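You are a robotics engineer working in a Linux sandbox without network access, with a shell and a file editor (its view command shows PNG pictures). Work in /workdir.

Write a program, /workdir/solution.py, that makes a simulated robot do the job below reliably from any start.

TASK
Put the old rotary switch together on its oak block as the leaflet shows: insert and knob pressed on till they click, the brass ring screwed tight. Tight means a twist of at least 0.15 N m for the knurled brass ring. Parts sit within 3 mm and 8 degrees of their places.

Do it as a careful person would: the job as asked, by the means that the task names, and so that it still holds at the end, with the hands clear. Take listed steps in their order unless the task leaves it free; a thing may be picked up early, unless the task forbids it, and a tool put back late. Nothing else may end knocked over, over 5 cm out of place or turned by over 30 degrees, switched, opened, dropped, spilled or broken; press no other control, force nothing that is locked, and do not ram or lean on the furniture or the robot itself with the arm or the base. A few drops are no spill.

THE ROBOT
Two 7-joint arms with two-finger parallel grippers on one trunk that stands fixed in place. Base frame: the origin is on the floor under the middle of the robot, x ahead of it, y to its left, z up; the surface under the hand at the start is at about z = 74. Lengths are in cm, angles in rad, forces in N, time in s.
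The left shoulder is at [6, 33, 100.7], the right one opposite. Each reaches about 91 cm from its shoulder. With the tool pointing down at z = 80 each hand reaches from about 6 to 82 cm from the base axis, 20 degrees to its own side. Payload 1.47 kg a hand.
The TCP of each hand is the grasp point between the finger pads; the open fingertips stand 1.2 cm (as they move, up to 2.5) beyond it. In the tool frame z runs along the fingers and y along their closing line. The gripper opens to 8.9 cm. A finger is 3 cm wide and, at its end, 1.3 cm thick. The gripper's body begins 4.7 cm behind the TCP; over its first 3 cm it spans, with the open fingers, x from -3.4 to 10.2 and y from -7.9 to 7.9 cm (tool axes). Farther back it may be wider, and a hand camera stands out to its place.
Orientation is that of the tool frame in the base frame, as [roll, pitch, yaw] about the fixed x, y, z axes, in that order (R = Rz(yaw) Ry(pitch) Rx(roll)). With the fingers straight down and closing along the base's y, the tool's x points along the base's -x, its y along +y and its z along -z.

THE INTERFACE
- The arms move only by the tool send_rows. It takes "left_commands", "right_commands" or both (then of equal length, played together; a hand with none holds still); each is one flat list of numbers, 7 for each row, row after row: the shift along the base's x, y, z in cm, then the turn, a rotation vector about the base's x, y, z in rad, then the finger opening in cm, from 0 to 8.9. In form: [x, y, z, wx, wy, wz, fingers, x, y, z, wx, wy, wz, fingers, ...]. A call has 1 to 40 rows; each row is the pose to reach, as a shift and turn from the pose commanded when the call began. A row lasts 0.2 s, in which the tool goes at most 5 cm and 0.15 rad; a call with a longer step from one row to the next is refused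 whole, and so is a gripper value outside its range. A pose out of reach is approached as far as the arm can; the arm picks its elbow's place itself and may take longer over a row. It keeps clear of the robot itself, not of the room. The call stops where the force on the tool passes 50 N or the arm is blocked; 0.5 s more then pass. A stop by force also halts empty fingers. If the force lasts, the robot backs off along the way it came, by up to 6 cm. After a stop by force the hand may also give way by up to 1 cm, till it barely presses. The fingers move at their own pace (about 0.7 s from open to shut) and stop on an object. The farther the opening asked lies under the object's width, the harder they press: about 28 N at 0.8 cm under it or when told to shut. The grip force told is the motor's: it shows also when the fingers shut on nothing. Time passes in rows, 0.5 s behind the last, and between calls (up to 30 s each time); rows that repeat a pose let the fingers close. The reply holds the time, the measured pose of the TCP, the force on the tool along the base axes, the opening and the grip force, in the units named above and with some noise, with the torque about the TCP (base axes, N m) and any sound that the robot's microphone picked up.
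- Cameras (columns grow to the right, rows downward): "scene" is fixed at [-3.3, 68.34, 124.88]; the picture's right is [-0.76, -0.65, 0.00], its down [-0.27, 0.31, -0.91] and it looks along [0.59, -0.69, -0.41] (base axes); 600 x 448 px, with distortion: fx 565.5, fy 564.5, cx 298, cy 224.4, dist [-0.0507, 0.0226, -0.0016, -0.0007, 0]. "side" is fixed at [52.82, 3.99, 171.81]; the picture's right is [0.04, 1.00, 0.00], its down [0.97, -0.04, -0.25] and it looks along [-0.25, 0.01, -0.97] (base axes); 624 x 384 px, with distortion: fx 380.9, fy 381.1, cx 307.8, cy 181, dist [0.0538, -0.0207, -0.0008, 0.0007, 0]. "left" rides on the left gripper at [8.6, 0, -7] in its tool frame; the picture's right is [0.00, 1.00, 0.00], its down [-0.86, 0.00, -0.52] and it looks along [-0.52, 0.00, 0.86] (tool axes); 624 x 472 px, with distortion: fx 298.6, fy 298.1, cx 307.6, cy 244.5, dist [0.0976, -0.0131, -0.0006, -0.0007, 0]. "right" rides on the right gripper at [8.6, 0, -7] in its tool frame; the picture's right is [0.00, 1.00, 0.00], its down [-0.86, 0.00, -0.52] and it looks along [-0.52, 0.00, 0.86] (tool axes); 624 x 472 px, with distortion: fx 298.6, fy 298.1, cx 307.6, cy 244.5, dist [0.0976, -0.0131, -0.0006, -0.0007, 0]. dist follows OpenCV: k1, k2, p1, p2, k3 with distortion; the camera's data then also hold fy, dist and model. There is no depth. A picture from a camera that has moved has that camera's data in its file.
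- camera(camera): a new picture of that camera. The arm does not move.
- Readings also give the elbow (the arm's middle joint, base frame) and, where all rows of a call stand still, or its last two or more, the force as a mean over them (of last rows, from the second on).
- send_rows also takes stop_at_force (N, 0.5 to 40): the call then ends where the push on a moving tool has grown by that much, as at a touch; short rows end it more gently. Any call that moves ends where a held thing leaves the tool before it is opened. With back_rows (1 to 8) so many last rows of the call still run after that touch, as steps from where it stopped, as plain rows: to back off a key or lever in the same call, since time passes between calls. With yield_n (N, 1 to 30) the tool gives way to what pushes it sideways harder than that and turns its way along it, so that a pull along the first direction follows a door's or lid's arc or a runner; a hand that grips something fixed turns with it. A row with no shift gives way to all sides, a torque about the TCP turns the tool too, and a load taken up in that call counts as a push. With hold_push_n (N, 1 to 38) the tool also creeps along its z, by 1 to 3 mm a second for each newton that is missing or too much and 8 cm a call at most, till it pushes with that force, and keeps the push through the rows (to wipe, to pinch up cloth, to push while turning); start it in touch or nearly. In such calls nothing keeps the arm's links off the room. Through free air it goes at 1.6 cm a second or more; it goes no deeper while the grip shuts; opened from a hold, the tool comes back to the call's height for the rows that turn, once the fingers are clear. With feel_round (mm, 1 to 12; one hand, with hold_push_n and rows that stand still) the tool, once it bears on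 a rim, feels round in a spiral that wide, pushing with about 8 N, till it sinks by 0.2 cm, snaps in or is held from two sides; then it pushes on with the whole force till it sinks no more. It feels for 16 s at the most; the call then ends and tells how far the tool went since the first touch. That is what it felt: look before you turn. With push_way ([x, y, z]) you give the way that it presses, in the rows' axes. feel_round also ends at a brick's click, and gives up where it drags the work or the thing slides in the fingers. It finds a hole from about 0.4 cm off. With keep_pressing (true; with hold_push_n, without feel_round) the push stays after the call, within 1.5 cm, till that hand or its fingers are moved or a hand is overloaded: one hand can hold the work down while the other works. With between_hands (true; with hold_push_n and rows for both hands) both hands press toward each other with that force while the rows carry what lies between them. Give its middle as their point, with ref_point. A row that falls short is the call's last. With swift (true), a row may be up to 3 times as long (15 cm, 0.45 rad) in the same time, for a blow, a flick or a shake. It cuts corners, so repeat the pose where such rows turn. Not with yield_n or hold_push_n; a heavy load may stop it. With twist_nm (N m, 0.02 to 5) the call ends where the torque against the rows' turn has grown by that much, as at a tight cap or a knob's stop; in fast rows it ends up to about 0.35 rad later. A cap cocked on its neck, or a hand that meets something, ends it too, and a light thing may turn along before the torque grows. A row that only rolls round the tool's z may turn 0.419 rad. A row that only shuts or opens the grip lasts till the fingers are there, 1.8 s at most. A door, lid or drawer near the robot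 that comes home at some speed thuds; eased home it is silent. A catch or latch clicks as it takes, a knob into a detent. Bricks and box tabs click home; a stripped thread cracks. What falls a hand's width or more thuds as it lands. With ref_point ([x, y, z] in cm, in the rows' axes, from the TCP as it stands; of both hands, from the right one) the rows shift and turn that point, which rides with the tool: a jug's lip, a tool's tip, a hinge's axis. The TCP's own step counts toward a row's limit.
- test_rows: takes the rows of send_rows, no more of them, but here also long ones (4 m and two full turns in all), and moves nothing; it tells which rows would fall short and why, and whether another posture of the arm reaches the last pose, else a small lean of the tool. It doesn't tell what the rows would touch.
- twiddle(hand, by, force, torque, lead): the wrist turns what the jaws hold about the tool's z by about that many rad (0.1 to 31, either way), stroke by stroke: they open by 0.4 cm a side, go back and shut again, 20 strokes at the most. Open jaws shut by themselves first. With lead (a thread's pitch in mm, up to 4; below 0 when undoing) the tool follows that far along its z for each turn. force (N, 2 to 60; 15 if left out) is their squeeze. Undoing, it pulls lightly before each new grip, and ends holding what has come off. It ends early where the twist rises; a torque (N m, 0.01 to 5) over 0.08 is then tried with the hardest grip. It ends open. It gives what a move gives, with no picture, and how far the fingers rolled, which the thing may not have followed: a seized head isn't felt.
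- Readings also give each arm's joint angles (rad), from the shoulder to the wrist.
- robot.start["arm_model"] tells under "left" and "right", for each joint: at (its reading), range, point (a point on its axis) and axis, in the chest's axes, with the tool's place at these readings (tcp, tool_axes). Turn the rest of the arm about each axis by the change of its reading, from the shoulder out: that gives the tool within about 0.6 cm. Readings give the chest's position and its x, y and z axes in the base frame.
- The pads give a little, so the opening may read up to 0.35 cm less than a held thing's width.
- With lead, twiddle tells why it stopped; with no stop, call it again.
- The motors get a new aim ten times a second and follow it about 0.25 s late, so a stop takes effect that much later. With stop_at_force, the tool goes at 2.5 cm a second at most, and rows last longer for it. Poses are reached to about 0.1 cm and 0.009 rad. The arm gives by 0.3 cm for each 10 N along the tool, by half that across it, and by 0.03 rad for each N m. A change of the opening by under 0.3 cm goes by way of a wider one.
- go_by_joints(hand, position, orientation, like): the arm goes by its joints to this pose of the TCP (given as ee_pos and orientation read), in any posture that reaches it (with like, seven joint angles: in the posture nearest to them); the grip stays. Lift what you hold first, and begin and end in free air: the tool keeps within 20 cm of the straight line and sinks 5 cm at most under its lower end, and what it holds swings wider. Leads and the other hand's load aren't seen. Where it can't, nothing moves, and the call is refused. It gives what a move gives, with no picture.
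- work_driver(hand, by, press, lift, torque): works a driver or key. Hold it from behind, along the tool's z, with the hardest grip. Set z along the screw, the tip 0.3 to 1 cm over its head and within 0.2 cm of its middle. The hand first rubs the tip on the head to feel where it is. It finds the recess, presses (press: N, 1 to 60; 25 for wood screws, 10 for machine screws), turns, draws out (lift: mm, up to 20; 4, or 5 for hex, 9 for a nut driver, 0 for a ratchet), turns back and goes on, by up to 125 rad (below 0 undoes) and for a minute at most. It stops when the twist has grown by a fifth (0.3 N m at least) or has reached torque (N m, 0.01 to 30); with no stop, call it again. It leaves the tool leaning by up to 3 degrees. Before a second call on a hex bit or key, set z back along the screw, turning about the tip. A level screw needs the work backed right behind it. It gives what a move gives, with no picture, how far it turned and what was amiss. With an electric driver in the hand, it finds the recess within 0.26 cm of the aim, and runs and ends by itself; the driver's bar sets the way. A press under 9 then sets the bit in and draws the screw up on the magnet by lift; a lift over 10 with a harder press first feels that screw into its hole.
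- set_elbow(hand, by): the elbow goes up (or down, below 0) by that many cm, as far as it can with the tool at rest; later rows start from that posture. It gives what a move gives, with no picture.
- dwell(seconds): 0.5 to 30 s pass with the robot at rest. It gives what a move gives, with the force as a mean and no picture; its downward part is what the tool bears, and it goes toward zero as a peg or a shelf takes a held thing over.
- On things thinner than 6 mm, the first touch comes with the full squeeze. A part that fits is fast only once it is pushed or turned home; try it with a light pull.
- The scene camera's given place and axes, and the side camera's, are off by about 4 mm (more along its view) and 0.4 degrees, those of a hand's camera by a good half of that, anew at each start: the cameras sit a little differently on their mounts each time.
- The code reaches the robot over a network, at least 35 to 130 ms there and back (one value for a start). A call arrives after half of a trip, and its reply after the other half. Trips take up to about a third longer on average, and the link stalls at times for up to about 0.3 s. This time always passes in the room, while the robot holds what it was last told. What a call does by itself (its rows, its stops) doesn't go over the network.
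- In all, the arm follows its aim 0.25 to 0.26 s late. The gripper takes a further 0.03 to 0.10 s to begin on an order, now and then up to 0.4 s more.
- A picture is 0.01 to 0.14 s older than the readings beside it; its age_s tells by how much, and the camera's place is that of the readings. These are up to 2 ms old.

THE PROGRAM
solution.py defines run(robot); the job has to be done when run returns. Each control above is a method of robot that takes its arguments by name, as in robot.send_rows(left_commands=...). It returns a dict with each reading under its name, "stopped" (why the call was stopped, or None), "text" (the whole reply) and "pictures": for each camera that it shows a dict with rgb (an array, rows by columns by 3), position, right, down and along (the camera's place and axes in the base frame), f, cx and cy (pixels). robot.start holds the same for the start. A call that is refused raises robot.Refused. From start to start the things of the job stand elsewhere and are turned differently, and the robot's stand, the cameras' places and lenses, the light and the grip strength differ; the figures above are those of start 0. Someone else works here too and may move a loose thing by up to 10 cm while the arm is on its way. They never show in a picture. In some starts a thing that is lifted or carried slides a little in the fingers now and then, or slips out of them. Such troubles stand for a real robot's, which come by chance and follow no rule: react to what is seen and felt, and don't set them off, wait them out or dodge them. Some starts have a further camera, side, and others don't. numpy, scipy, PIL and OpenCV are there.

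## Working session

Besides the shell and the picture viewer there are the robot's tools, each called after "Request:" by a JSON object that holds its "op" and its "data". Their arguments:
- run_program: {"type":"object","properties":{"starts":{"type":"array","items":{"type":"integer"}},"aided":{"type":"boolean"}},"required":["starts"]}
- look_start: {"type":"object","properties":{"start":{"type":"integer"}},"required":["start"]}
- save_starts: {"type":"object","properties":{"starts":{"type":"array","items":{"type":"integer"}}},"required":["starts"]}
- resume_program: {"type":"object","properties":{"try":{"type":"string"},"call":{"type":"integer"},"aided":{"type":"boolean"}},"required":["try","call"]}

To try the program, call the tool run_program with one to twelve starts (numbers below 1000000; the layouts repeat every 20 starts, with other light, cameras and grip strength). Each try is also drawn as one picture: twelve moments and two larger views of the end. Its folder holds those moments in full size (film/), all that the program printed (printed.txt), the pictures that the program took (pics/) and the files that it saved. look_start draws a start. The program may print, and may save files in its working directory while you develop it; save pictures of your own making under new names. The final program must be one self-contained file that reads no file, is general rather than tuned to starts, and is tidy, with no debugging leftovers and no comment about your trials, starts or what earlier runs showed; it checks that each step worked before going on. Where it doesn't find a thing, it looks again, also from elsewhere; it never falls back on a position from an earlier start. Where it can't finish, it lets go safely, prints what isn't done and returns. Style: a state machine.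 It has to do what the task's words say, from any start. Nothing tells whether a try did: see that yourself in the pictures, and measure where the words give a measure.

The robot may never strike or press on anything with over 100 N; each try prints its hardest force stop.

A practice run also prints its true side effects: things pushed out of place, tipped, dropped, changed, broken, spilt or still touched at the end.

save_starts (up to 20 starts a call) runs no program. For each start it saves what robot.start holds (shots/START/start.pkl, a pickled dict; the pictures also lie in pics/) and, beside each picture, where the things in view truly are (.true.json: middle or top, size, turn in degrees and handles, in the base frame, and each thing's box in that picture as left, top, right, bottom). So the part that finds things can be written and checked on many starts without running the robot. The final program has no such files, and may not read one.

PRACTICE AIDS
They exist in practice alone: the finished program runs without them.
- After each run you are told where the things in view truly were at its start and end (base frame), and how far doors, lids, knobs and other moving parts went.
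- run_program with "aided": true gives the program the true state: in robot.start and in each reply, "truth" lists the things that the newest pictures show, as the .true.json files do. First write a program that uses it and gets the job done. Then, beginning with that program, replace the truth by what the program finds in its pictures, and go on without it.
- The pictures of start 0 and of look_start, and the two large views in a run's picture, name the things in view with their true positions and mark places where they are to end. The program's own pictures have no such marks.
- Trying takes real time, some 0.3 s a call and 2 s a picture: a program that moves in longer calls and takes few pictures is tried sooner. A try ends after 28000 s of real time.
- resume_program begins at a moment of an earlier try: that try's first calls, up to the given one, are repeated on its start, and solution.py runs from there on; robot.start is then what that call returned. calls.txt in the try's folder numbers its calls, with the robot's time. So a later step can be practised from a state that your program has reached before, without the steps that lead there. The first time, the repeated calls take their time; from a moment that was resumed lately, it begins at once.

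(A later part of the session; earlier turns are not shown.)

View /workdir/runs/060_start510/film.png

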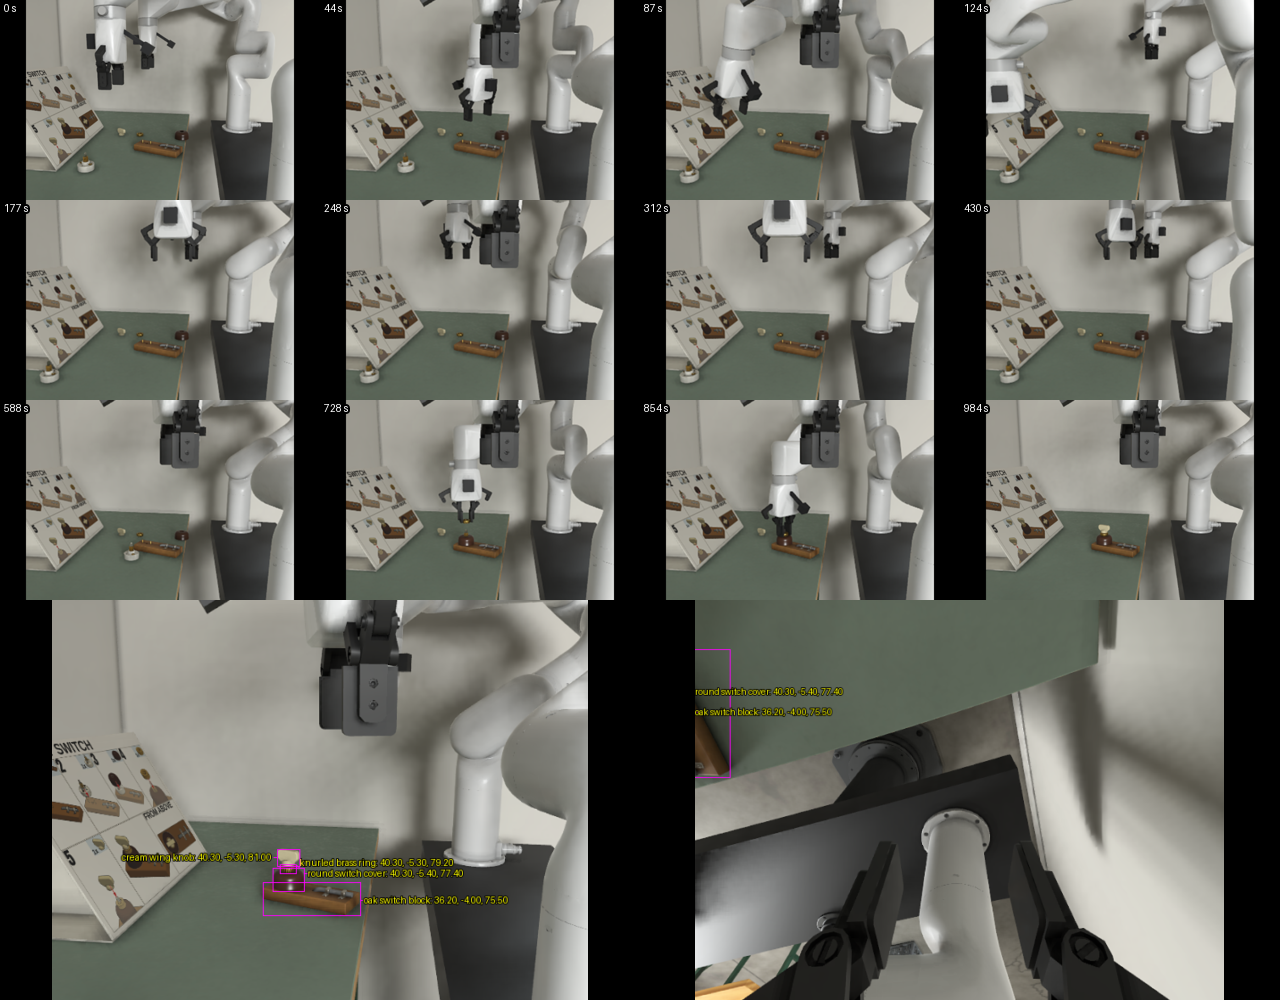

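View /workdir/runs/060_start503/film.png

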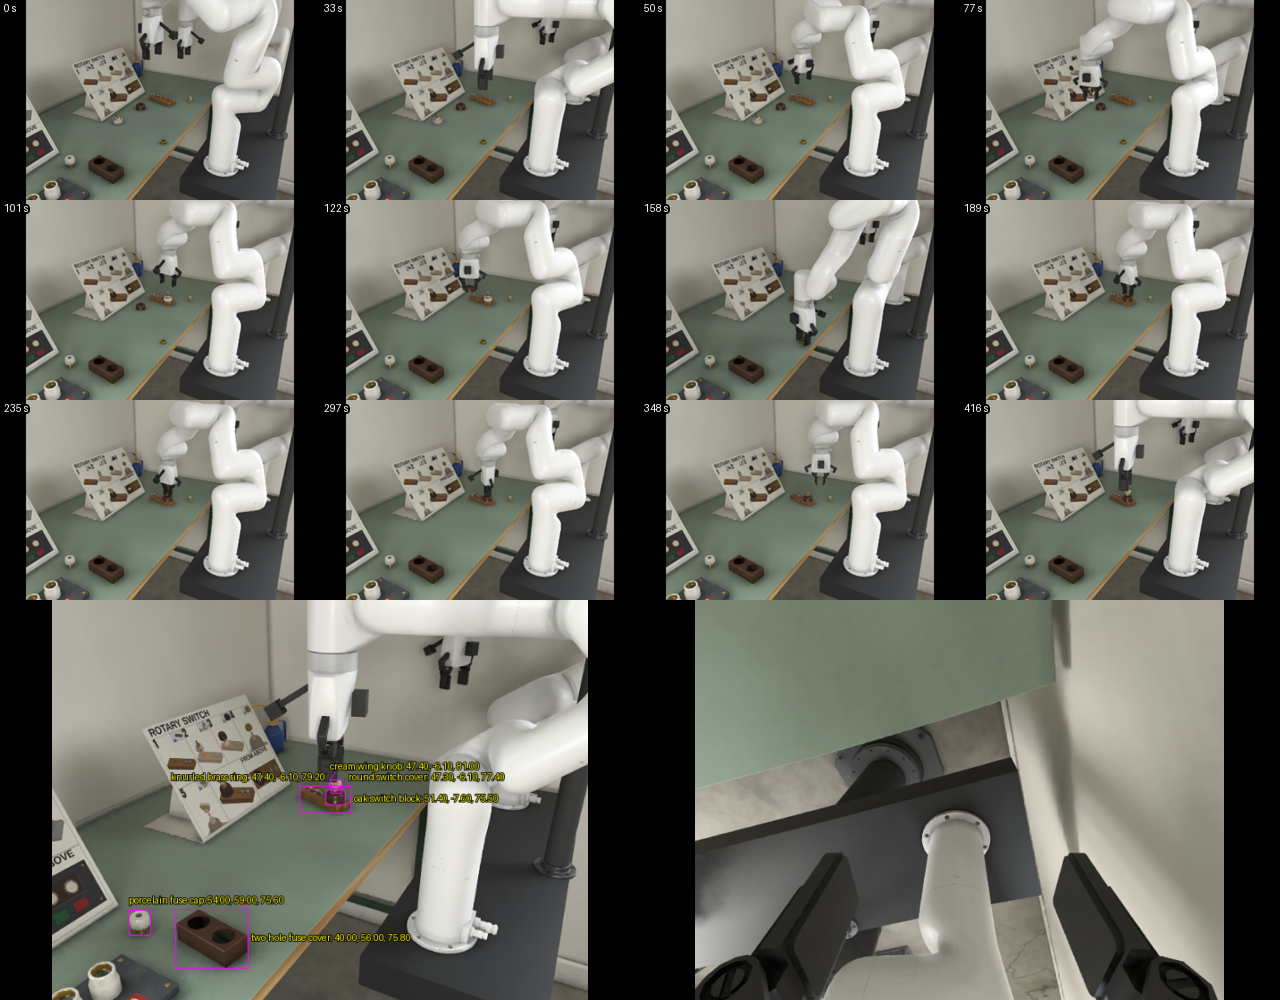

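```bash
cd /workdir; ls runs/060_start510; ls runs/060_start510/pics | wc -l; head -c 6000 runs/060_start510/calls.txt; cat src/e_job.py
```

```text
calls.txt
film
film.png
pics
printed.txt
solution.py
280
1 13.8 s go_by_joints
2 16.2 s go_by_joints
3 18.1 s go_by_joints
4 20.1 s go_by_joints
5 20.1 s camera
6 23.2 s go_by_joints
7 25.7 s go_by_joints
8 27.7 s go_by_joints
9 29.8 s go_by_joints
10 29.8 s camera
11 31.9 s send_rows
12 34.4 s go_by_joints
13 35.8 s go_by_joints
14 37.4 s go_by_joints
15 39.2 s go_by_joints
16 39.3 s camera
17 41.3 s go_by_joints
18 41.3 s camera
19 43.9 s go_by_joints
20 45.4 s go_by_joints
21 45.4 s camera
22 47.2 s go_by_joints
23 47.3 s camera
24 50.2 s go_by_joints
25 50.3 s camera
26 61.3 s send_rows
27 63.0 s go_by_joints
28 64.5 s go_by_joints
29 64.6 s camera
30 66.7 s send_rows
31 66.7 s camera
32 73.9 s send_rows
33 75.4 s send_rows
34 76.6 s go_by_joints
35 81.8 s send_rows
36 82.9 s send_rows
37 84.5 s send_rows
38 86.8 s go_by_joints
39 88.0 s go_by_joints
40 89.5 s go_by_joints
41 91.0 s go_by_joints
42 92.4 s go_by_joints
43 93.9 s go_by_joints
44 95.9 s go_by_joints
45 97.6 s go_by_joints
46 99.3 s go_by_joints
47 99.3 s camera
48 100.6 s send_rows
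49 102.4 s go_by_joints
50 103.8 s go_by_joints
51 103.9 s camera
52 105.8 s send_rows
53 107.3 s go_by_joints
54 108.5 s send_rows
55 108.5 s camera
56 110.5 s send_rows
57 111.8 s go_by_joints
58 113.0 s go_by_joints
59 115.1 s send_rows
60 115.1 s camera
61 117.7 s send_rows
62 119.4 s go_by_joints
63 121.3 s go_by_joints
64 122.2 s go_by_joints
65 124.1 s send_rows
66 124.2 s camera
67 128.7 s go_by_joints
68 130.1 s go_by_joints
69 131.4 s go_by_joints
70 131.5 s camera
71 132.7 s send_rows
72 135.6 s go_by_joints
73 138.2 s go_by_joints
74 140.7 s go_by_joints
75 140.8 s camera
76 142.4 s send_rows
77 144.1 s go_by_joints
78 145.2 s send_rows
79 145.3 s camera
80 146.8 s send_rows
81 148.1 s go_by_joints
82 149.4 s go_by_joints
83 150.9 s send_rows
84 151.1 s camera
85 153.6 s send_rows
86 155.3 s go_by_joints
87 157.2 s go_by_joints
88 158.1 s go_by_joints
89 160.1 s send_rows
90 160.1 s camera
91 163.3 s send_rows
92 167.6 s go_by_joints
93 169.5 s go_by_joints
94 171.3 s go_by_joints
95 171.3 s camera
96 174.3 s go_by_joints
97 176.9 s go_by_joints
98 179.4 s go_by_joints
99 179.4 s camera
100 181.5 s go_by_joints
101 183.0 s go_by_joints
102 184.6 s go_by_joints
103 186.3 s go_by_joints
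104 187.4 s send_rows
105 188.5 s send_rows
106 190.5 s go_by_joints
107 192.1 s go_by_joints
108 193.6 s go_by_joints
109 193.7 s camera
110 195.9 s go_by_joints
111 195.9 s camera
112 197.7 s go_by_joints
113 198.9 s go_by_joints
114 199.0 s camera
115 200.7 s go_by_joints
116 200.8 s camera
117 203.5 s go_by_joints
118 203.6 s camera
119 205.4 s go_by_joints
120 206.9 s go_by_joints
121 206.9 s camera
122 209.9 s go_by_joints
123 212.5 s go_by_joints
124 214.9 s go_by_joints
125 215.0 s camera
126 216.1 s send_rows
127 218.2 s go_by_joints
128 220.2 s go_by_joints
129 222.4 s go_by_joints
130 224.4 s go_by_joints
131 224.4 s camera
132 225.7 s send_rows
133 228.7 s send_rows
134 232.3 s go_by_joints
135 234.9 s go_by_joints
136 237.4 s go_by_joints
137 237.5 s camera
138 240.0 s go_by_joints
139 242.3 s go_by_joints
140 244.4 s go_by_joints
141 246.1 s go_by_joints
142 247.7 s go_by_joints
143 247.8 s camera
144 250.7 s go_by_joints
145 253.2 s go_by_joints
146 255.7 s go_by_joints
147 255.7 s camera
148 256.9 s send_rows
149 258.5 s go_by_joints
150 259.6 s go_by_joints
151 260.7 s go_by_joints
152 262.2 s go_by_joints
153 262.2 s camera
154 263.9 s go_by_joints
155 263.9 s camera
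156 265.8 s go_by_joints
157 267.1 s go_by_joints
158 267.2 s camera
159 268.8 s go_by_joints
160 268.8 s camera
161 271.4 s go_by_joints
162 271.4 s camera
163 273.4 s go_by_joints
164 274.7 s go_by_joints
165 275.9 s go_by_joints
166 277.2 s go_by_joints
167 279.0 s go_by_joints
168 280.6 s go_by_joints
169 282.2 s go_by_joints
170 282.3 s camera
171 285.1 s go_by_joints
172 287.6 s go_by_joints
173 290.1 s go_by_joints
174 290.2 s camera
175 291.3 s send_rows
176 294.9 s go_by_joints
177 297.2 s go_by_joints
178 299.6 s go_by_joints
179 299.6 s camera
180 302.7 s go_by_joints
181 305.3 s go_by_joints
182 307.9 s go_by_joints
183 307.9 s camera
184 310.3 s go_by_joints
185 312.1 s go_by_joints
186 313.7 s go_by_joints
187 315.3 s go_by_joints
188 316.8 s go_by_joints
189 316.8 s camera
190 318.8 s go_by_joints
191 320.2 s go_by_joints
192 321.8 s go_by_joints
193 321.8 s camera
194 324.0 s go_by_joints
195 325.9 s go_by_joints
196 325.9 s camera
197 327.9 s go_by_joints
198 329.4 s go_by_joints
199 330.9 s go_by_joints
200 330.9 s camera
201 332.5 s go_by_joints
202 333.9 s go_by_joints
203 333.9 s camera
204 335.9 s go_by_joints
205 337.2 s go_by_joints
206 339.1 s go_by_joints
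207 340.2 s go_by_joints
208 341.2 s go_by_joints
209 342.7 s go_by_joints
210 344.6 s go_by_joints
211 345.8 s go_by_joints
212 345.8 s camera
213 348.4 s go_by_joints
214 349.8 s go_by_joints
215 351.3 s go_by_joints
216 351.4 s camera
217 353.6 s go_by_joints
218 355.0 s go_by_joints
219 355.1 s camera
220 356.7 s go_by_joints
221 358.6 s go_by_joints
222 359.8 s go_by_joints
223 361.9 s go_by_joints
224 363.3 s go_by_joints
225 363.4 s camera
226 364.5 s send_rows
227 367.0 s go_by_joints
228 368.7 s go_by_joints
229 369.7 s go_by_joints
230 371.4 s go_by_joints
231 371.5 s camera
232 372.9 s send_rows
233 375.5 s go_by_joints
234 377.2 s go_by_joints
235 378.4 s go_by_joints
236 378.4 s camera
237 380.3 s send_rows
238 382.4 s go_by_joints
239 383.7 s go_by_joints
240 383.8 s camera
241 385.5 s go_by_joints
242 386.8 s go_by_joints
243 388.1 s go_by_joints
244 390.3 s go_by_joints
245 391.6 s go_by_joints
246 392.9 s go_by_joints
247 394.3 s go_by_joints
248 394.4 s camera
249 396.9 s go_by_joints
250 398.4 s go_by_joints
251 399.9 s go_by_joints
252 399.9 s camera
253 401.8 s go_by_joints
254 403.2 s go_by_joints
255 404.4 s go_by_joints
256 405.8 s go_by_joints
257 407.3 s go_by_joints
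258 408.5 s go_by_joints
259 409.8 s go_by_joints
260 411.3 s go_by_joints
261 411.4 s camera
262 413.4 s go_by_joints
263 414.9 s go_by_joints
264 416.5 s go_

# ---------------------------------------------------------------- the job

HOVER = 9.2
BACKED_OFF = Pose([0, 0, -8])
TRIES, VISITS = 14, 40

# The wrist's angle and the lean for pictures from several sides.
ALL_ROUND = ((2.5, 0), (1.5, 0.35), (1.2, -0.25), (0.5, 0), (-0.9, 0))

PITCH = 0.1
FREE_TURNS = 5.75
STROKE, NIP = 4.2, 0.4
REQUIRED, TIGHT, FIRM = 0.15, 0.17, 0.28


class State(Enum):
    SURVEY = auto()
    LOCATE = auto()
    CALIBRATE = auto()
    GRASP = auto()
    REGRIP = auto()
    DRAG = auto()
    HAND_OVER = auto()
    SET_DOWN = auto()
    ALIGN = auto()
    SEAT = auto()
    INSPECT = auto()
    SCREW = auto()
    TIGHTEN = auto()
    PROVE = auto()
    STRAIGHTEN = auto()
    CHECK = auto()
    RECOVER = auto()
    STOP = auto()


class Job:
    """The state machine: each state is a method that does a step, checks it and returns the next state."""

    def __init__(self, robot):
        self.robot, self.scene, self.sounds = robot, Scene(), Counter()
        self.hands = [Hand(robot, name, self.scene, self.sounds) for name in ("left", "right")]
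        self.hand = None
        self.steps = ["insert", "cover", "ring", "screw", "knob", "check"]
        self.setbacks, self.visits, self.doubts = Counter(), Counter(), []
        self.held = None  # the part's pose in the fingers
        self.put_back = None  # the hand's lean at which the held part is to go back on the table
        self.astray = False  # the part may lie anyhow
        self.released = False  # the part was let go on the switch
        self.heading = None  # the block's yaw before the screwing
        self.flats = None  # the wrist's angle, less the block's yaw, at which the pads lie flat on the knurl
        self.turns, self.proofs = 0.0, []

    def run(self):
        state = State.SURVEY
        while state is not State.STOP and self.setbacks[self.step] < TRIES and self.visits[self.step, state] < VISITS:
            self.visits[self.step, state] += 1
            try:
                state = getattr(self, state.name.lower())()
            except (Setback, self.robot.Refused, ValueError) as reason:
                print(f"{self.step}: {reason}")
                self.setbacks[self.step] += 1
                state = State.RECOVER
        self.let_go()
        left = self.doubts + self.steps
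        print("Not done: " + ", ".join(left) if left else "The switch is put together.")

    @property
    def step(self):
        return self.steps[0]

    @property
    def clicks(self):
        return self.sounds["snap"] - self.sounds["pop"]

    @property
    def block(self):
        return self.scene.bodies["block"]

    def advance(self):
        self.steps.pop(0)
        self.released = False
        return State.LOCATE if self.steps else State.STOP

    # -- finding things

    def survey(self):
        for hand in self.hands:
            self.take_stock(View(self.robot.start["pictures"][hand.name], hand, hand.pose, hand.opening))
        for hand in self.hands:
            hand.swing(hand.aim)  # draws the elbow in
            hand.travel(hand.parking)
            self.take_stock(hand.look())
        return State.LOCATE

    def take_stock(self, view):
        self.scene.note_table(view)
        for name in sorted(self.scene.missing):
            if name != self.step or not self.astray:
                self.scene.search(view, name)

    def use(self, hand):
        if self.hand not in (None, hand):
            self.hand.travel(self.hand.parking)
        self.hand = hand

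    def sight(self, name):
        """Measure a thing in a new picture, wherever it is in it."""
        view = self.hand.look()
        if not self.scene.search(view, name):
            self.scene.missing.add(name)
            raise Setback(f"the {name} is not in sight")
        return view

    def lookouts(self, name):
        """Hands and poses to look from: at the thing's last place first, then all over the table."""
        spots = [(40, 0), (40, -28), (40, 28), (58, -25), (58, 25), (28, 0)]
        if name in self.scene.bodies:
            spots.insert(0, self.scene.bodies[name].p[:2])
        for wrists in ((2.5, -2.5), (1.2, -1.2, 0.0)):
            for spot in (np.r_[spot, TABLE] for spot in spots):
                hands = sorted(self.hands, key=lambda hand: hand.distance(spot) - 15 * (hand is self.hand))
                for wrist in wrists:
                    poses = [(hand, hand.viewing(spot, wrist, 0, 44)) for hand in hands]
                    yield from [(hand, pose) for hand, pose in poses
                                if hand.reaches(pose) and self.scene.headroom(pose, hand.opening) > 1][:1]

    def look_round(self, spot):
        """Pictures of a spot from several sides."""
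        hand, views = self.hand, []
        hand.grip(8.9)
        for wrist, lean in ALL_ROUND:
            poses = [hand.viewing(spot, side * wrist, lean, distance)
                     for side in (hand.side, -hand.side) for distance in (21, 25)]
            poses = [pose for pose in poses if hand.reaches(pose) and self.scene.clearance(pose, hand.opening) > 1]
            if poses:
                hand.travel(poses[0])
                views.append(hand.look())
        return views

    def find(self, name):
        """Look for a missing thing from place to place; for a part, also examine the patches of its colour."""
        scene, lookouts, tried = self.scene, self.lookouts(name), []
        while name in scene.missing:
            hand, pose = next(lookouts, (None, None))
            if hand is None:
                self.setbacks[self.step] += TRIES // 2
                self.astray = False
                raise Setback(f"the {name} is nowhere to be seen")
            self.use(hand)
            hand.travel(pose)
            view = hand.look()
            self.take_stock(view)
            patches = scene.strays(view, name, scene.bodies.get(name, pose).p) if name in PARTS else []
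            for spot in (patch.place for patch in patches[:2]):
                if name in scene.missing and sum(np.linalg.norm(spot - other) < 3 for other in tried) < 2:
                    tried.append(spot)
                    self.use(max(self.hands, key=lambda hand: (self.within_reach(hand, spot), hand.calibrated)))
                    views = self.look_round(spot)
                    if len(views) > 1 and scene.search_anyhow(views, name, spot):
                        self.astray = False

    def within_reach(self, hand, p):
        return hand.reaches(hand.posed([*p[:2], CRUISE + 2], 0.0))

    def locate(self):
        """Make sure of the things for this step, and choose the hand."""
        if self.put_back is not None:
            return State.SET_DOWN
        needed = ["block"] + [self.step] * (self.step in PARTS and not self.released and not self.held)
        for name in needed:
            self.find(name)
        if not self.held:
            places = [self.scene.bodies[name].p for name in needed]
            coming = [self.block.p] + [pose.p for pose in self.scene.present.values()]
            self.use(max(self.hands, key=lambda hand: ([self.within_reach(hand, p) for p in reversed(places)],
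                                                       hand.calibrated, -max(map(hand.distance, coming)))))
        if not self.within_reach(self.hand, self.block.p):
            if not self.held and len(needed) == 1:
                raise Setback("the block is out of reach")
            self.put_back = 0.0 if self.held else None
            return State.SET_DOWN if self.held else State.GRASP
        if not self.hand.calibrated and not self.held:
            return State.CALIBRATE
        if self.step not in PARTS:
            return State[self.step.upper()]
        return State.INSPECT if self.released else State.ALIGN if self.held else State.GRASP

    def calibrate(self):
        """Find how the camera sits on the gripper, from pictures of the block taken from several sides."""
        hand, mount, views = self.hand, self.hand.mount, self.look_round(self.block([1.5, 0, 2]))
        if not any([self.scene.search(view, "block") for view in views]):
            self.scene.missing.add("block")
            raise Setback("the block is not in sight")
        bodies, quality = fit(views, self.scene.stack, self.scene.present, 1.0, calibrate=True)
        if quality < 0.85:
            hand.mount = mount
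            self.scene.missing.add("block")
            raise Setback("the pictures of the block disagree")
        self.scene.bodies.update(bodies)
        hand.calibrated = True
        return State.LOCATE

    # -- moving the parts

    def best_pose(self, p, yaws, opening, but):
        """Of the tool poses with these yaws at a place, the one with room, a view of the tips and an easy wrist."""
        hand, scene = self.hand, self.scene

        def merit(pose):
            room = min(2.0, scene.clearance(pose, opening, but))
            sees = room > 0.1 and scene.in_sight(pose(hand.mount.p), pose([0, 0, 2.4]), but)
< truncated lines 486-567 >
... have slid down."""
        name, tool, best = self.step, view.tool, 0.4
        if not self.hand.holds(PARTS[name].width):
            raise Setback(f"the {name} has left the fingers")
        guesses = [tool @ self.held.shifted([0, -self.held.p[1], slide]) for slide in (0, 0.4, 0.8, 1.2)]
        for guess in guesses:
            bodies, quality = fit([view], [name], {name: guess}, 0.25, IN_HAND, tool.R)
            if quality > best + 0.03:
                best, self.held = quality, tool.inverse() @ bodies[name]

    def carrying(self, foot, yaw):
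        """The tool pose with this yaw that brings the held part's foot to a place."""
        tool = pointing_down([0, 0, 0], yaw)
        return tool.shifted(foot - tool(self.held.p))

    def set_down(self):
        """Put the held part on a free spot of the table, if possible in the middle where both hands reach."""
        hand, name, scene, lean = self.hand, self.step, self.scene, self.put_back
        hanging = -(pointing_down([0, 0, 0], 0, lean) @ self.held)(CLOUDS[name])[:, 2].min()
        height = TABLE + max(hanging, reach_down(hand.opening, lean) + 0.2)
        poses = [hand.posed([x, y, height], wrist, lean)
                 for x in range(34, 56, 4) for y in range(-32, 33, 4) for wrist in (-2.0, -1.3, 1.3, 2.0)]
        goal = hand.choose(poses, lambda pose: min(5, scene.clearance(pose, 8.9), scene.clearance(pose, 0))
                           - 0.3 * max(0, abs(pose.p[1]) - 12) - 0.1 * abs(pose.p[0] - 45)
                           - 0.02 * np.linalg.norm(pose.p - hand.aim.p))
        hand.travel(goal.at_height(CRUISE))
        hand.move(goal.shifted(2.5 * UP))
        hand.move(goal.shifted(-0.4 * UP), 0.2, stop_at_force=3)
        if hand.pose.p[2] > goal.p[2] + 1.8:
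            raise Setback(f"found no footing for the {name}")
        scene.bodies[name] = hand.pose @ self.held
        self.held, self.put_back, self.astray = None, None, True
        hand.grip(hand.opening + 2)
        hand.rise(CRUISE)
        return State.LOCATE

    def hand_over(self):
        """Hold the cover out level, so that the other hand can take it by its dome and stand it up."""
        giver, part = self.hand, PARTS["cover"]
        taker = idle = next(hand for hand in self.hands if hand is not giver)
        poses = [pointing_down([x, y * giver.side, z], -1.8 * giver.side, -1.4)
                 for z in (CRUISE + 1, CRUISE + 6) for x in (40, 44, 36) for y in (4, 8, 0)]
        giver.travel(giver.choose(poses, lambda pose: min(
            1.5, *(self.scene.clearance(pose @ Pose(share * BACKED_OFF.p), 8.9) for share in (0, 0.5, 1)))))
        body = giver.pose @ self.held
        across, down = giver.pose.R[:, 1], -body.R[:, 2]
        y = np.cross(down, across) / np.linalg.norm(np.cross(down, across))
        poses = [Pose(body(UP * fingertip(part.width)), np.c_[np.cross(side, down), side, down]) for side in (y, -y)]
        goal = taker.choose(poses, lambda pose: -abs(taker.wrist(pose)))
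        try:
            taker.grip(8.9)
            taker.travel(pointing_down((goal @ BACKED_OFF).p, goal.yaw))
            taker.move(goal @ BACKED_OFF)
            if taker.move(goal, 0.4, stop_at_force=4):
                raise Setback("the fingers met something")
            taker.grip(0)
            if not taker.holds(part.width):
                raise Setback("the other hand did not close on the cover")
            self.hand, self.held, self.put_back, idle = taker, taker.pose.inverse() @ body, 0.0, giver
        finally:
            idle.grip(8.9)
            idle.move(idle.aim @ BACKED_OFF, 1.0)
            idle.travel(idle.parking)
        taker.move(pointing_down(taker.aim.p, taker.aim.yaw))
        return State.SET_DOWN

    def turn_to_fit(self):
        return wrap(self.block.yaw - (self.hand.pose @ self.held).yaw, np.pi) * PARTS[self.step].keyed

    def align(self):
        """Bring the part just over its place, measuring it and the block in the same pictures."""
        hand, part, axis = self.hand, PARTS[self.step], self.block.p
        yaws = hand.pose.yaw + self.turn_to_fit() + np.arange(0, 2 * np.pi, np.pi if part.keyed else 0.2)
        yaw = self.best_pose(axis + UP * (part.rest + self.held.p[2]), yaws, part.width + 1.5, self.scene.stack).yaw
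        hand.travel(self.carrying(axis + UP * HOVER, yaw))
        hand.move(self.carrying(axis + UP * min(HOVER, part.entry + 3), yaw))
        for within in (0.3, 0.06):
            view = hand.look()
            self.measure_held(view)
            if not self.scene.search(view, "block", {self.step: hand.pose @ self.held}):
                self.scene.missing.add("block")
                self.put_back = 0.0
                raise Setback("the block is not under the hand")
            if np.linalg.norm(self.block.p - axis) > 1.5:
                return State.LOCATE
            goal = self.carrying(self.block.p + UP * (part.entry + 0.5), hand.pose.yaw + self.turn_to_fit())
            hand.move(goal, 1.5)
            hand.settle(goal, within)
        return State.SEAT

    def lower(self):
        """Lower the part till it bears, nudging it past lead-ins and, for a keyed one, feeling round for them."""
        hand, name, part = self.hand, self.step, PARTS[self.step]
        home = hand.aim.at_height(TABLE + part.rest + self.held.p[2])
        for _ in range(3):
            touched = hand.move(home.shifted(-0.5 * UP), 0.15, stop_at_force=4)
            if not touched or hand.pose.p[2] < home.p[2] + 0.4:
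                break
            hand.move(hand.aim.shifted(-0.4 * UP), 0.07)
            if hand.push > 4:
                break
        if part.keyed and hand.pose.p[2] > home.p[2] + 0.4:
            hand.send([np.zeros(6)] * 2, hold_push_n=10, feel_round=3)
        if name == "ring" and not touched:
            self.held, self.put_back = self.held @ RING_TURNED_OVER, 0.0
            raise Setback("the ring slides over its thread, so it is upside down")
        if hand.pose.p[2] > home.p[2] + 0.4 or not touched:
            raise Setback(f"the {name} did not go on")

    def seat(self):
        """Put the part on and press a keyed one till it clicks. After a click it is fast and must not be lifted."""
        hand, name, part, snaps = self.hand, self.step, PARTS[self.step], self.sounds["snap"]
        try:
            self.lower()
            for _ in range(8 * part.keyed):
                if self.sounds["snap"] == snaps and hand.push < 15:
                    hand.move(hand.aim.shifted(-0.15 * UP), 0.1)
        except Setback:
            if not part.keyed or self.sounds["snap"] == snaps:
                raise
        if part.keyed and self.sounds["snap"] == snaps:
            raise Setback(f"the {name} did not click")
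        hand.grip(part.width + 1.6)
        self.held, self.released = None, True
        self.scene.put_on(name, part.rest)
        return State.INSPECT

    def inspect(self):
        """See that the part sits where it should; if one picture leaves a doubt, look from all sides."""
        name, part, scene = self.step, PARTS[self.step], self.scene
        self.hand.rise(CRUISE + 1)
        scene.put_on(name, part.rest)
        if not (scene.search_stack(self.sight("block"), name) and scene.sits(name, part.rest)):
            scene.lose(name)
            self.astray = True
            self.find(name)
        if scene.sits(name, part.rest):
            scene.put_on(name, part.rest)
            return self.advance()
        print(f"{name}: it does not sit in its place")
        if name == "ring" and scene.sits(name, part.seat):
            scene.bodies[name] = scene.bodies[name] @ RING_TURNED_OVER
        self.released = False
        return State.LOCATE

    # -- the ring

    def grip_ring(self, wrist):
        """Close the fingers round the ring, clear of the cover, with the wrist at this angle."""
        hand, scene, ring = self.hand, self.scene, PARTS["ring"]
        height = TABLE + ring.seat + 0.45 + fingertip(ring.width)
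        scene.put_on("ring", max(ring.seat, ring.rest - PITCH * self.turns))
        if hand.asked != ring.width + 1.3:
            hand.grip(ring.width + 1.3)
        if np.linalg.norm(self.block.at_height(height).p - hand.aim.p) < 1:
            hand.roll(wrist - hand.wrist(hand.aim))
        else:
            hand.travel(hand.posed(self.block.at_height(CRUISE).p, wrist))
            self.sight("block")
            if np.linalg.norm((self.block.p - hand.aim.p)[:2]) > 1:
                raise Setback("the block has moved")
            if hand.move(hand.posed(self.block.at_height(height).p, wrist), 0.5, stop_at_force=4):
                raise Setback("the fingers met something")
        if not scene.follow(hand.look(), "block"):
            raise Setback("the ring is not between the fingers")
        goal = hand.posed(self.block.at_height(height).p, wrist)
        hand.move(goal)
        hand.settle(goal, 0.1)
        hand.grip(0)
        if not hand.holds(ring.width):
            raise Setback("the fingers did not close on the ring")

    def screw(self):
        """Run the ring down by one long, light stroke, stopping short of its seat so that the block does not turn."""
        hand = self.hand
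        if self.heading is None:
            self.heading = self.block.yaw
        if self.turns > FREE_TURNS - 0.1:
            return State.TIGHTEN
        self.grip_ring(STROKE / 2)
        try:
            hand.roll(-min(STROKE, (FREE_TURNS - self.turns) * 2 * np.pi), 0.35, hold_push_n=3, twist_nm=0.1)
        finally:
            self.turns += (STROKE / 2 - hand.wrist(hand.pose)) / (2 * np.pi)
        hand.grip(PARTS["ring"].width + 1.3)
        return State.SCREW

    def release_ring(self):
        self.hand.press(1)
        self.hand.grip(PARTS["ring"].width + 1.3)
        self.hand.rise(CRUISE)
        self.sight("block")

    def tighten(self):
        """One slow stroke up to a firm twist and a nip beyond, pushing down hard so that the block stays put."""
        hand, twists, push = self.hand, [0.0], 22
        self.grip_ring(STROKE / 2)
        hand.press(push)
        while len(twists) < 32 and np.mean(twists[-2:]) < FIRM and sum(twist > TIGHT for twist in twists) < 5:
            hand.roll(-0.1, 0.06, hold_push_n=push)
            twists.append(hand.twist)
        hand.roll(-NIP, 0.04, hold_push_n=push)
        self.turns += 0.5
        self.release_ring()
        self.flats = hand.wrist(hand.pose) + 0.08 - self.block.yaw
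        if len(twists) == 32:
            raise Setback("the ring still turns freely")
        return State.PROVE

    def prove(self):
        """Under a hard push the fingers slide onto the cover and rub on it. So measure the twist under a light one."""
        hand, twists, push = self.hand, [0.0, 0.0], (10, 7, 5)[len(self.proofs) % 3]
        clear = TABLE + PARTS["ring"].seat + fingertip(PARTS["ring"].width) + 0.1
        self.grip_ring(wrap(self.flats + self.block.yaw))
        hand.press(push)
        while len(twists) < 10 and sorted(twists)[-2] < TIGHT:
            hand.roll(-0.04, hold_push_n=push)
            if hand.pose.p[2] < clear:
                break
            twists.append(hand.twist)
        self.release_ring()
        self.proofs.append(np.mean(sorted(twists)[-2:]))
        if max(self.proofs) < TIGHT and len(self.proofs) < 6:
            return State.PROVE if len(self.proofs) % 3 else State.TIGHTEN
        if max(self.proofs) < REQUIRED:
            self.doubts.append(f"the ring's twist (only {max(self.proofs):.2f} N m was felt)")
        return State.STRAIGHTEN

    def straighten(self):
        """Screwing drags the block round: turn it back by the tight ring, with too little twist to undo that."""
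        turn = wrap(self.heading - self.block.yaw)
        if not 0.25 < turn < 1.5 or self.visits[self.step, State.STRAIGHTEN] > 3:
            return self.advance()
        self.grip_ring(wrap(self.flats + self.block.yaw))
        self.hand.roll(turn, 0.04, twist_nm=0.1)
        self.release_ring()
        return State.STRAIGHTEN

    # -- the clicks

    def press_on(self, height, opening):
        """Press the fingertips on the switch at this height over the table, across the knob's wing."""
        hand = self.hand
        hand.grip(opening)
        yaws = hand.bearing(self.block.p) + np.arange(0.5, 2 * np.pi, 0.5)
        hand.travel(self.best_pose(self.block.p + UP * 14, yaws, opening, ()))
        self.sight("block")
        place = self.block.p + UP * (height + fingertip(opening))
        goal = self.best_pose(place, self.block.yaw + np.array([0, np.pi]), opening, self.scene.stack)
        hand.travel(goal.at_height(CRUISE + 1))
        hand.settle(goal.at_height(CRUISE + 1), 0.12)
        if hand.move(goal.shifted(-0.7 * UP), 0.25, stop_at_force=4):
            hand.move(hand.aim.shifted(-0.3 * UP), 0.1)
        hand.move(hand.aim.shifted(UP), 0.3)
        hand.rise(CRUISE + 1)

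    def check(self):
        """Work on the ring or the knob can spring the insert from its pins: press it home again by the cover."""
        self.press_on(PARTS["ring"].seat, PARTS["ring"].width + 1.1)
        if self.clicks < 2 and self.setbacks[self.step]:
            self.press_on(PARTS["knob"].seat + 2.5, 0)
        if self.clicks < 2:
            self.setbacks[self.step] += TRIES // 4
            raise Setback("a part was heard to come loose and has not clicked again")
        return self.advance()

    # -- when things go wrong

    def back_off(self):
        """Get back into free air, with the part if it is still in the fingers."""
        hand = self.hand
        if self.held and not hand.holding:
            self.scene.bodies[self.step] = hand.pose @ self.held
            self.held, self.put_back, self.astray = None, None, True
        if not self.held:
            hand.grip(hand.opening + 1.5)
        hand.rise(CRUISE + 1)

    def recover(self):
        """Trust a loose part's place no longer, and take a fresh grip on a held one that keeps failing."""
        if self.hand is None:
            return State.SURVEY
        self.back_off()
        if self.held and self.put_back is None and self.setbacks[self.step] % 3 == 2:
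            self.put_back = 0.0
        if self.step in PARTS and not self.released and self.step not in self.scene.missing:
            self.scene.lose(self.step)
            self.astray = True
        return State.LOCATE

    def let_go(self):
        """Put down what is held and take the hand away."""
        for _ in range(3 if self.hand else 0):
            try:
                self.back_off()
                if self.held:
                    self.put_back = self.put_back or 0.0
                    self.set_down()
                self.hand.travel(self.hand.parking)
                return
            except (Setback, self.robot.Refused) as reason:
                print(f"letting go: {reason}")


def run(robot):
    Job(robot).run()
```

```bash
cd /workdir && ls runs/060_start510/pics | head -300 | tr '\n' ' '; cat runs/060_start510/printed.txt; cat src/c_scene.py
```

```text
000_left.json 000_left.png 000_right.json 000_right.png 000_scene.json 000_scene.png 000_side.json 000_side.png 007_left.json 007_left.png 013_right.json 013_right.png 021_right.json 021_right.png 023_right.json 023_right.png 027_right.json 027_right.png 029_right.json 029_right.png 032_right.json 032_right.png 037_right.json 037_right.png 040_right.json 040_right.png 061_left.json 061_left.png 066_left.json 066_left.png 070_left.json 070_left.png 076_left.json 076_left.png 084_left.json 084_left.png 089_left.json 089_left.png 095_left.json 095_left.png 099_left.json 099_left.png 105_left.json 105_left.png 112_left.json 112_left.png 118_left.json 118_left.png 123_left.json 123_left.png 134_right.json 134_right.png 136_right.json 136_right.png 140_right.json 140_right.png 142_right.json 142_right.png 144_right.json 144_right.png 147_right.json 147_right.png 152_right.json 152_right.png 159_left.json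 159_left.png 166_left.json 166_left.png 173_right.json 173_right.png 177_right.json 177_right.png 184_right.json 184_right.png 186_right.json 186_right.png 189_right.json 189_right.png 191_right.json 191_right.png 193_right.json 193_right.png 202_left.json 202_left.png 206_left.json 206_left.png 212_left.json 212_left.png 216_left.json 216_left.png 223_left.json 223_left.png 227_left.json 227_left.png 230_left.json 230_left.png 235_left.json 235_left.png 238_left.json 238_left.png 247_right.json 247_right.png 252_right.json 252_right.png 255_right.json 255_right.png 261_left.json 261_left.png 268_left.json 268_left.png 273_left.json 273_left.png 277_left.json 277_left.png 286_right.json 286_right.png 290_right.json 290_right.png 300_left.json 300_left.png 304_left.json 304_left.png 307_left.json 307_left.png 311_left.json 311_left.png 314_left.json 314_left.png 321_left.json 321_left.png 326_left.json 326_left.png 328_left.json 328_left.png 331_left.json 331_left.png 333_left.json 333_left.png 336_left.json 336_left.png 342_left.json 342_left.png 344_left.json 344_left.png 346_left.json 346_left.png 355_left.json 355_left.png 359_left.json 359_left.png 363_left.json 363_left.png 368_left.json 368_left.png 373_left.json 373_left.png 376_left.json 376_left.png 378_left.json 378_left.png 380_left.json 380_left.png 390_left.json 390_left.png 395_left.json 395_left.png 397_left.json 397_left.png 401_left.json 401_left.png 404_left.json 404_left.png 406_left.json 406_left.png 417_right.json 417_right.png 419_right.json 419_right.png 421_right.json 421_right.png 429_right.json 429_right.png 440_left.json 440_left.png 442_left.json 442_left.png 446_left.json 446_left.png 449_left.json 449_left.png 451_left.json 451_left.png 462_right.json 462_right.png 466_right.json 466_right.png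 468_right.json 468_right.png 470_right.json 470_right.png 477_right.json 477_right.png 479_right.json 479_right.png 487_right.json 487_right.png 491_right.json 491_right.png 493_right.json 493_right.png 495_right.json 495_right.png 503_right.json 503_right.png 505_right.json 505_right.png 511_right.json 511_right.png 516_right.json 516_right.png 518_right.json 518_right.png 520_right.json 520_right.png 529_right.json 529_right.png 531_right.json 531_right.png 536_right.json 536_right.png 540_right.json 540_right.png 542_right.json 542_right.png 548_right.json 548_right.png 555_right.json 555_right.png 561_right.json 561_right.png 567_right.json 567_right.png 573_right.json 573_right.png 580_right.json 580_right.png 586_right.json 586_right.png 592_right.json 592_right.png 598_right.json 598_right.png 626_right.json 626_right.png 628_right.json 628_right.png 630_right.json 630_right.png 644_right.json 644_right.png 646_right.json 646_right.png 648_right.json 648_right.png 655_right.json 655_right.png 659_right.json 659_right.png 661_right.json 661_right.png 663_right.json 663_right.png 670_right.json 670_right.png 673_right.json 673_right.png 683_right.json 683_right.png 686_right.json 686_right.png insert: the fingers met something
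insert: the insert is nowhere to be seen
insert: stopped in row 5 (left hand): the held thing left the tool; the commanded pose is now the measured one
insert: stopped (left hand): the held thing left the tool; the commanded pose is now the measured one
insert: stopped in row 6 (right hand): the held thing left the tool; the commanded pose is now the measured one
The switch is put together.


# ---------------------------------------------------------------- what is known of the table

TALLEST = 27.5
HALF_WIDTH = 55.0
LEAN_BACK = np.array([0.4, 0.0, 0.0])


def turn_to_holes(view, insert):
    """Turn the insert so that its holes lie on dark spots in white, with the brass terminals between them."""
    holes, terminals = box((-1.51, 1.51), (0,), (1.58,)), box((-0.27, 0.27), (-1.55, 1.55), (1.9,))
    beside = box((-1.42, 1.42), (-0.52, 0.52), (1.58,))

    def likeness(pose):
        dark, white, brass = (view.sample(pose(points), {"insert": pose}) for points in (holes, beside, terminals))
        return np.nan_to_num(white[0] - dark[0] + 2 * (brass[2] - dark[2]), nan=-np.inf)

    return max((upright(insert.p, yaw) for yaw in np.arange(0, np.pi, 0.05)), key=likeness)


def lacks_hole(view, bodies):
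    """Whether the place of the bare block's dark hole shows plain wood, as when the block is seen wrong way round."""
    hole_, wood = (view.sample(bodies["block"](points), bodies)[0]
                   for points in (box((-0.15, 0.15), (-0.15, 0.15), (2,)), box((-1, 0, 1), (-1.6, 1.6), (2,))))
    return hole_ > 0.4 * wood


class Scene:
    """Where the things were last seen, which of them are on the block, and where the table is bare."""

    def __init__(self):
        self.bodies, self.stack, self.missing = {}, ["block"], set(SHAPES)
        self.bare = np.zeros(GRID.shape[:2], bool)
        self.room = np.zeros(self.bare.shape, np.float32)
        self.ends = np.array([-HALF_WIDTH, HALF_WIDTH])

    @property
    def present(self):
        return {name: pose for name, pose in self.bodies.items() if name not in self.missing or name in self.stack}

    def on_axis(self, height):
        return self.bodies["block"].shifted(UP * height)

    def sits(self, name, height):
        """Whether a part was measured upright at this height, where nothing but the switch can hold it."""
        return abs(self.bodies[name].p[2] - TABLE - height) < 0.22 and self.bodies[name].tilt < 0.1

    def lose(self, name):
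        self.missing.add(name)
        self.stack = [other for other in self.stack if other != name]

    def put_on(self, name, height):
        self.bodies[name] = self.on_axis(height)
        self.missing.discard(name)
        self.stack += [name] * (name not in self.stack)

    def note_table(self, view):
        """Extend the map of the distance to anything tall or unseen; small islands on the table are low things."""
        self.bare |= view.plan(0) == COLOUR["table"]
        near_edge = GRID[..., 0] < 30
        blocked = cv2.morphologyEx((~self.bare & ~near_edge).astype(np.uint8), cv2.MORPH_OPEN, disc(5.5 / CELL))
        blocked |= cv2.dilate(blocked, disc(1.5 / CELL)) & ~self.bare
        outside, inside = (cv2.distanceTransform(area, cv2.DIST_L2, 5) for area in (1 - blocked, blocked))
        self.room = (outside - inside) * CELL
        across = GRID[0, self.bare[abs(GRID[:, 0, 0] - 45) < 13].mean(0) > 0.3, 1]
        self.ends = np.clip([across.min(initial=0) - 2, across.max(initial=0) + 2], -HALF_WIDTH, HALF_WIDTH)

    def room_at(self, points):
        cells = np.clip(np.round((points[..., :2] - CORNER) / CELL).astype(int), 0, np.array(self.bare.shape) - 1)
        return self.room[cells[..., 0], cells[..., 1]]

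    def headroom(self, tool, opening):
        """The hand's distance from tall things and walls. The leaflet leans back, so there is more room higher up."""
        balls = hand_balls(opening)
        centres, radii = tool(balls[:, :3]), balls[:, 3]
        heights = centres[:, 2] - TABLE
        beside = self.room_at(centres - np.outer(heights, LEAN_BACK))
        walls = ((centres[:, 1:2] - self.ends) * (1, -1)).min(1)
        return float((np.minimum(np.maximum(beside, heights - TALLEST), walls) - radii).min())

    def clearance(self, tool, opening, but=()):
        """The hand's distance from tall things and from the block and the parts."""
        balls = hand_balls(opening)
        gaps = [(piece.distance((pose.inverse() @ tool)(balls[:, :3])) - balls[:, 3]).min()
                for name, pose in self.present.items() if name not in but for piece in SHAPES[name] if piece.solid]
        return min([self.headroom(tool, opening) - 1, *gaps])

    def in_sight(self, eye, point, but):
        screens = [(SHAPES[name], pose) for name, pose in self.present.items() if name not in but]
        return not screened(eye, point[None], screens)[0]

    def group(self, name):
        return self.stack if name == "block" else [name]

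    def judge(self, view, name, guess, span, freedom=None):
        """Fit a thing from a guess and rate the result by its edges and its colours."""
        names = self.group(name)
        rough = name == "block" and not view.hand.calibrated
        freedom = freedom or (ROUGHLY_LEVEL if rough else LEVEL)
        bodies, quality = fit([view], names, {**self.present, **guess}, span, freedom)
        if name == "insert" and quality > 0.5:
            bodies[name] = turn_to_holes(view, bodies[name])
            bodies, quality = fit([view], names, bodies, 0.15, freedom)
        if list(guess) == ["block"] and lacks_hole(view, bodies):
            quality /= 2
        score = float(min(quality, view.agreement(names, bodies) + 0.1))
        sunk = UP * (TABLE - bodies[name].p[2]) * rough
        return score, {n: bodies[n].shifted(sunk) for n in names}

    def accept(self, name, results, least=0.55):
        score, bodies = max(results, key=lambda result: result[0], default=(0.0, {}))
        if score > least:
            self.bodies.update(bodies)
            self.missing.discard(name)
        return score > least

    def fits_near(self, view, name, span=0.7, carried=()):
        """Rated fits of a thing near its last place."""
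        results = []
        for turn in (0, -0.1, 0.1) if name == "block" else (0,):
            motion = about(self.bodies[name].p, UP * turn)
            guess = dict(carried, **{n: motion @ self.bodies[n] for n in self.group(name)})
            results.append(self.judge(view, name, guess, span))
            if results[-1][0] > 0.8:
                break
        return results

    def fits_anywhere(self, view, name, carried=()):
        """Good fits of a thing that stands on the table, from all over the picture."""
        group, yaws, turns = {name: Pose()}, [0.0], [0.0]
        if name == "block":
            middle = upright([-4.2, 0, 0])
            group = {n: middle @ self.bodies[name].inverse() @ self.bodies[n] for n in self.stack[1:]}
            group, yaws, turns = {name: middle, **group}, np.arange(0, np.pi, 0.1), [0, np.pi]
        elif name == "knob":
            yaws, turns = np.arange(0, np.pi, 0.26), [0, -0.5, 0.5]
        results = []
        for x, y, yaw in candidates(view.plan(1.0 if name == "ring" else 1.7), group, yaws):
            for turn in turns:
                guess = {n: upright([x, y, TABLE], yaw + turn) @ pose for n, pose in group.items()}
                results.append(self.judge(view, name, dict(carried, **guess), 1.0))
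            if max(score for score, _ in results) > 0.85:
                break
        if name != "block" and "block" not in self.missing:
            results = [result for result in results if self.gap_to_block([result[1][name].p + UP]) > 0.5]
        return [result for result in results if result[0] > 0.7]

    def follow(self, view, name, span=0.7):
        """Measure a thing near its last place. Returns whether it is there."""
        return self.accept(name, self.fits_near(view, name, span))

    def search(self, view, name, carried=()):
        """Measure a thing near its last place, or else wherever it stands. Returns whether it was found."""
        results = [] if name in self.missing else self.fits_near(view, name, carried=carried)
        if all(score < 0.8 for score, _ in results):
            results += self.fits_anywhere(view, name, carried)
        return self.accept(name, results)

    def gap_to_block(self, points):
        local = self.bodies["block"].inverse()(points)
        return min(piece.distance(local).min() for piece in SHAPES["block"] if piece.solid)

    def search_stack(self, view, name):
        """Look for a part on the switch's axis, between its entry and its rest. Returns whether it is there."""
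        heights = np.linspace(PARTS[name].seat, PARTS[name].entry, 5)
        results = [self.judge(view, name, {name: self.on_axis(height)}, 0.4, STACKED) for height in heights]
        return self.accept(name, results, 0.6)

    def strays(self, view, name, near):
        """The patches on the table that may be a part lying anyhow; the nearer and the fitter in size, the earlier."""
        size = ConvexHull(CLOUDS[name]).area / 5
        others = {other: pose for other, pose in self.present.items() if other != name}
        patches = [patch for patch in view.patches(name, others) if 0.25 < patch.area / size < 2.5
                   and self.room_at(patch.place) > 0 and patch.place[0] > 18
                   and self.ends[0] < patch.place[1] < self.ends[1]]
        return sorted(patches, key=lambda patch: abs(np.log(patch.area / size))
                      + np.log(3 + np.linalg.norm((patch.place - near)[:2])))

    def search_anyhow(self, views, name, spot):
        """Look for a part near a spot in any attitude, in pictures from several sides. Returns whether it is there."""
        patches = [patch for view in views for patch in self.strays(view, name, spot)[:1]
                   if np.linalg.norm(patch.place - spot) < 8]
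        results = []
        for guess in attitudes(name, patches) if len(patches) > 1 else ():
            if name == "ring" and guess.tilt > np.pi / 2:
                guess = guess @ RING_TURNED_OVER
            bodies, quality = fit(views, [name], {**self.present, name: guess}, 0.4, FREE)
            colour = np.sort([view.agreement([name], bodies) for view in views])[-2:].mean()
            pose = bodies[name]
            cloud = pose(CLOUDS[name])
            low = cloud[:, 2].min() - TABLE
            if min(low, self.gap_to_block(cloud)) < -0.5 or low > 0.6 and self.gap_to_block(cloud - UP * low) > 0.5:
                continue
            if name == "ring" and name in self.bodies and pose.R[:, 2] @ self.bodies[name].R[:, 2] < -0.7:
                pose = pose @ RING_TURNED_OVER
            if pose.tilt < 0.1:
                pose = upright([*pose.p[:2], TABLE if low < 0.6 else pose.p[2]], pose.yaw)
            results.append((min(quality, float(colour) + 0.15), {name: pose}))
        return self.accept(name, results, 0.7)
```

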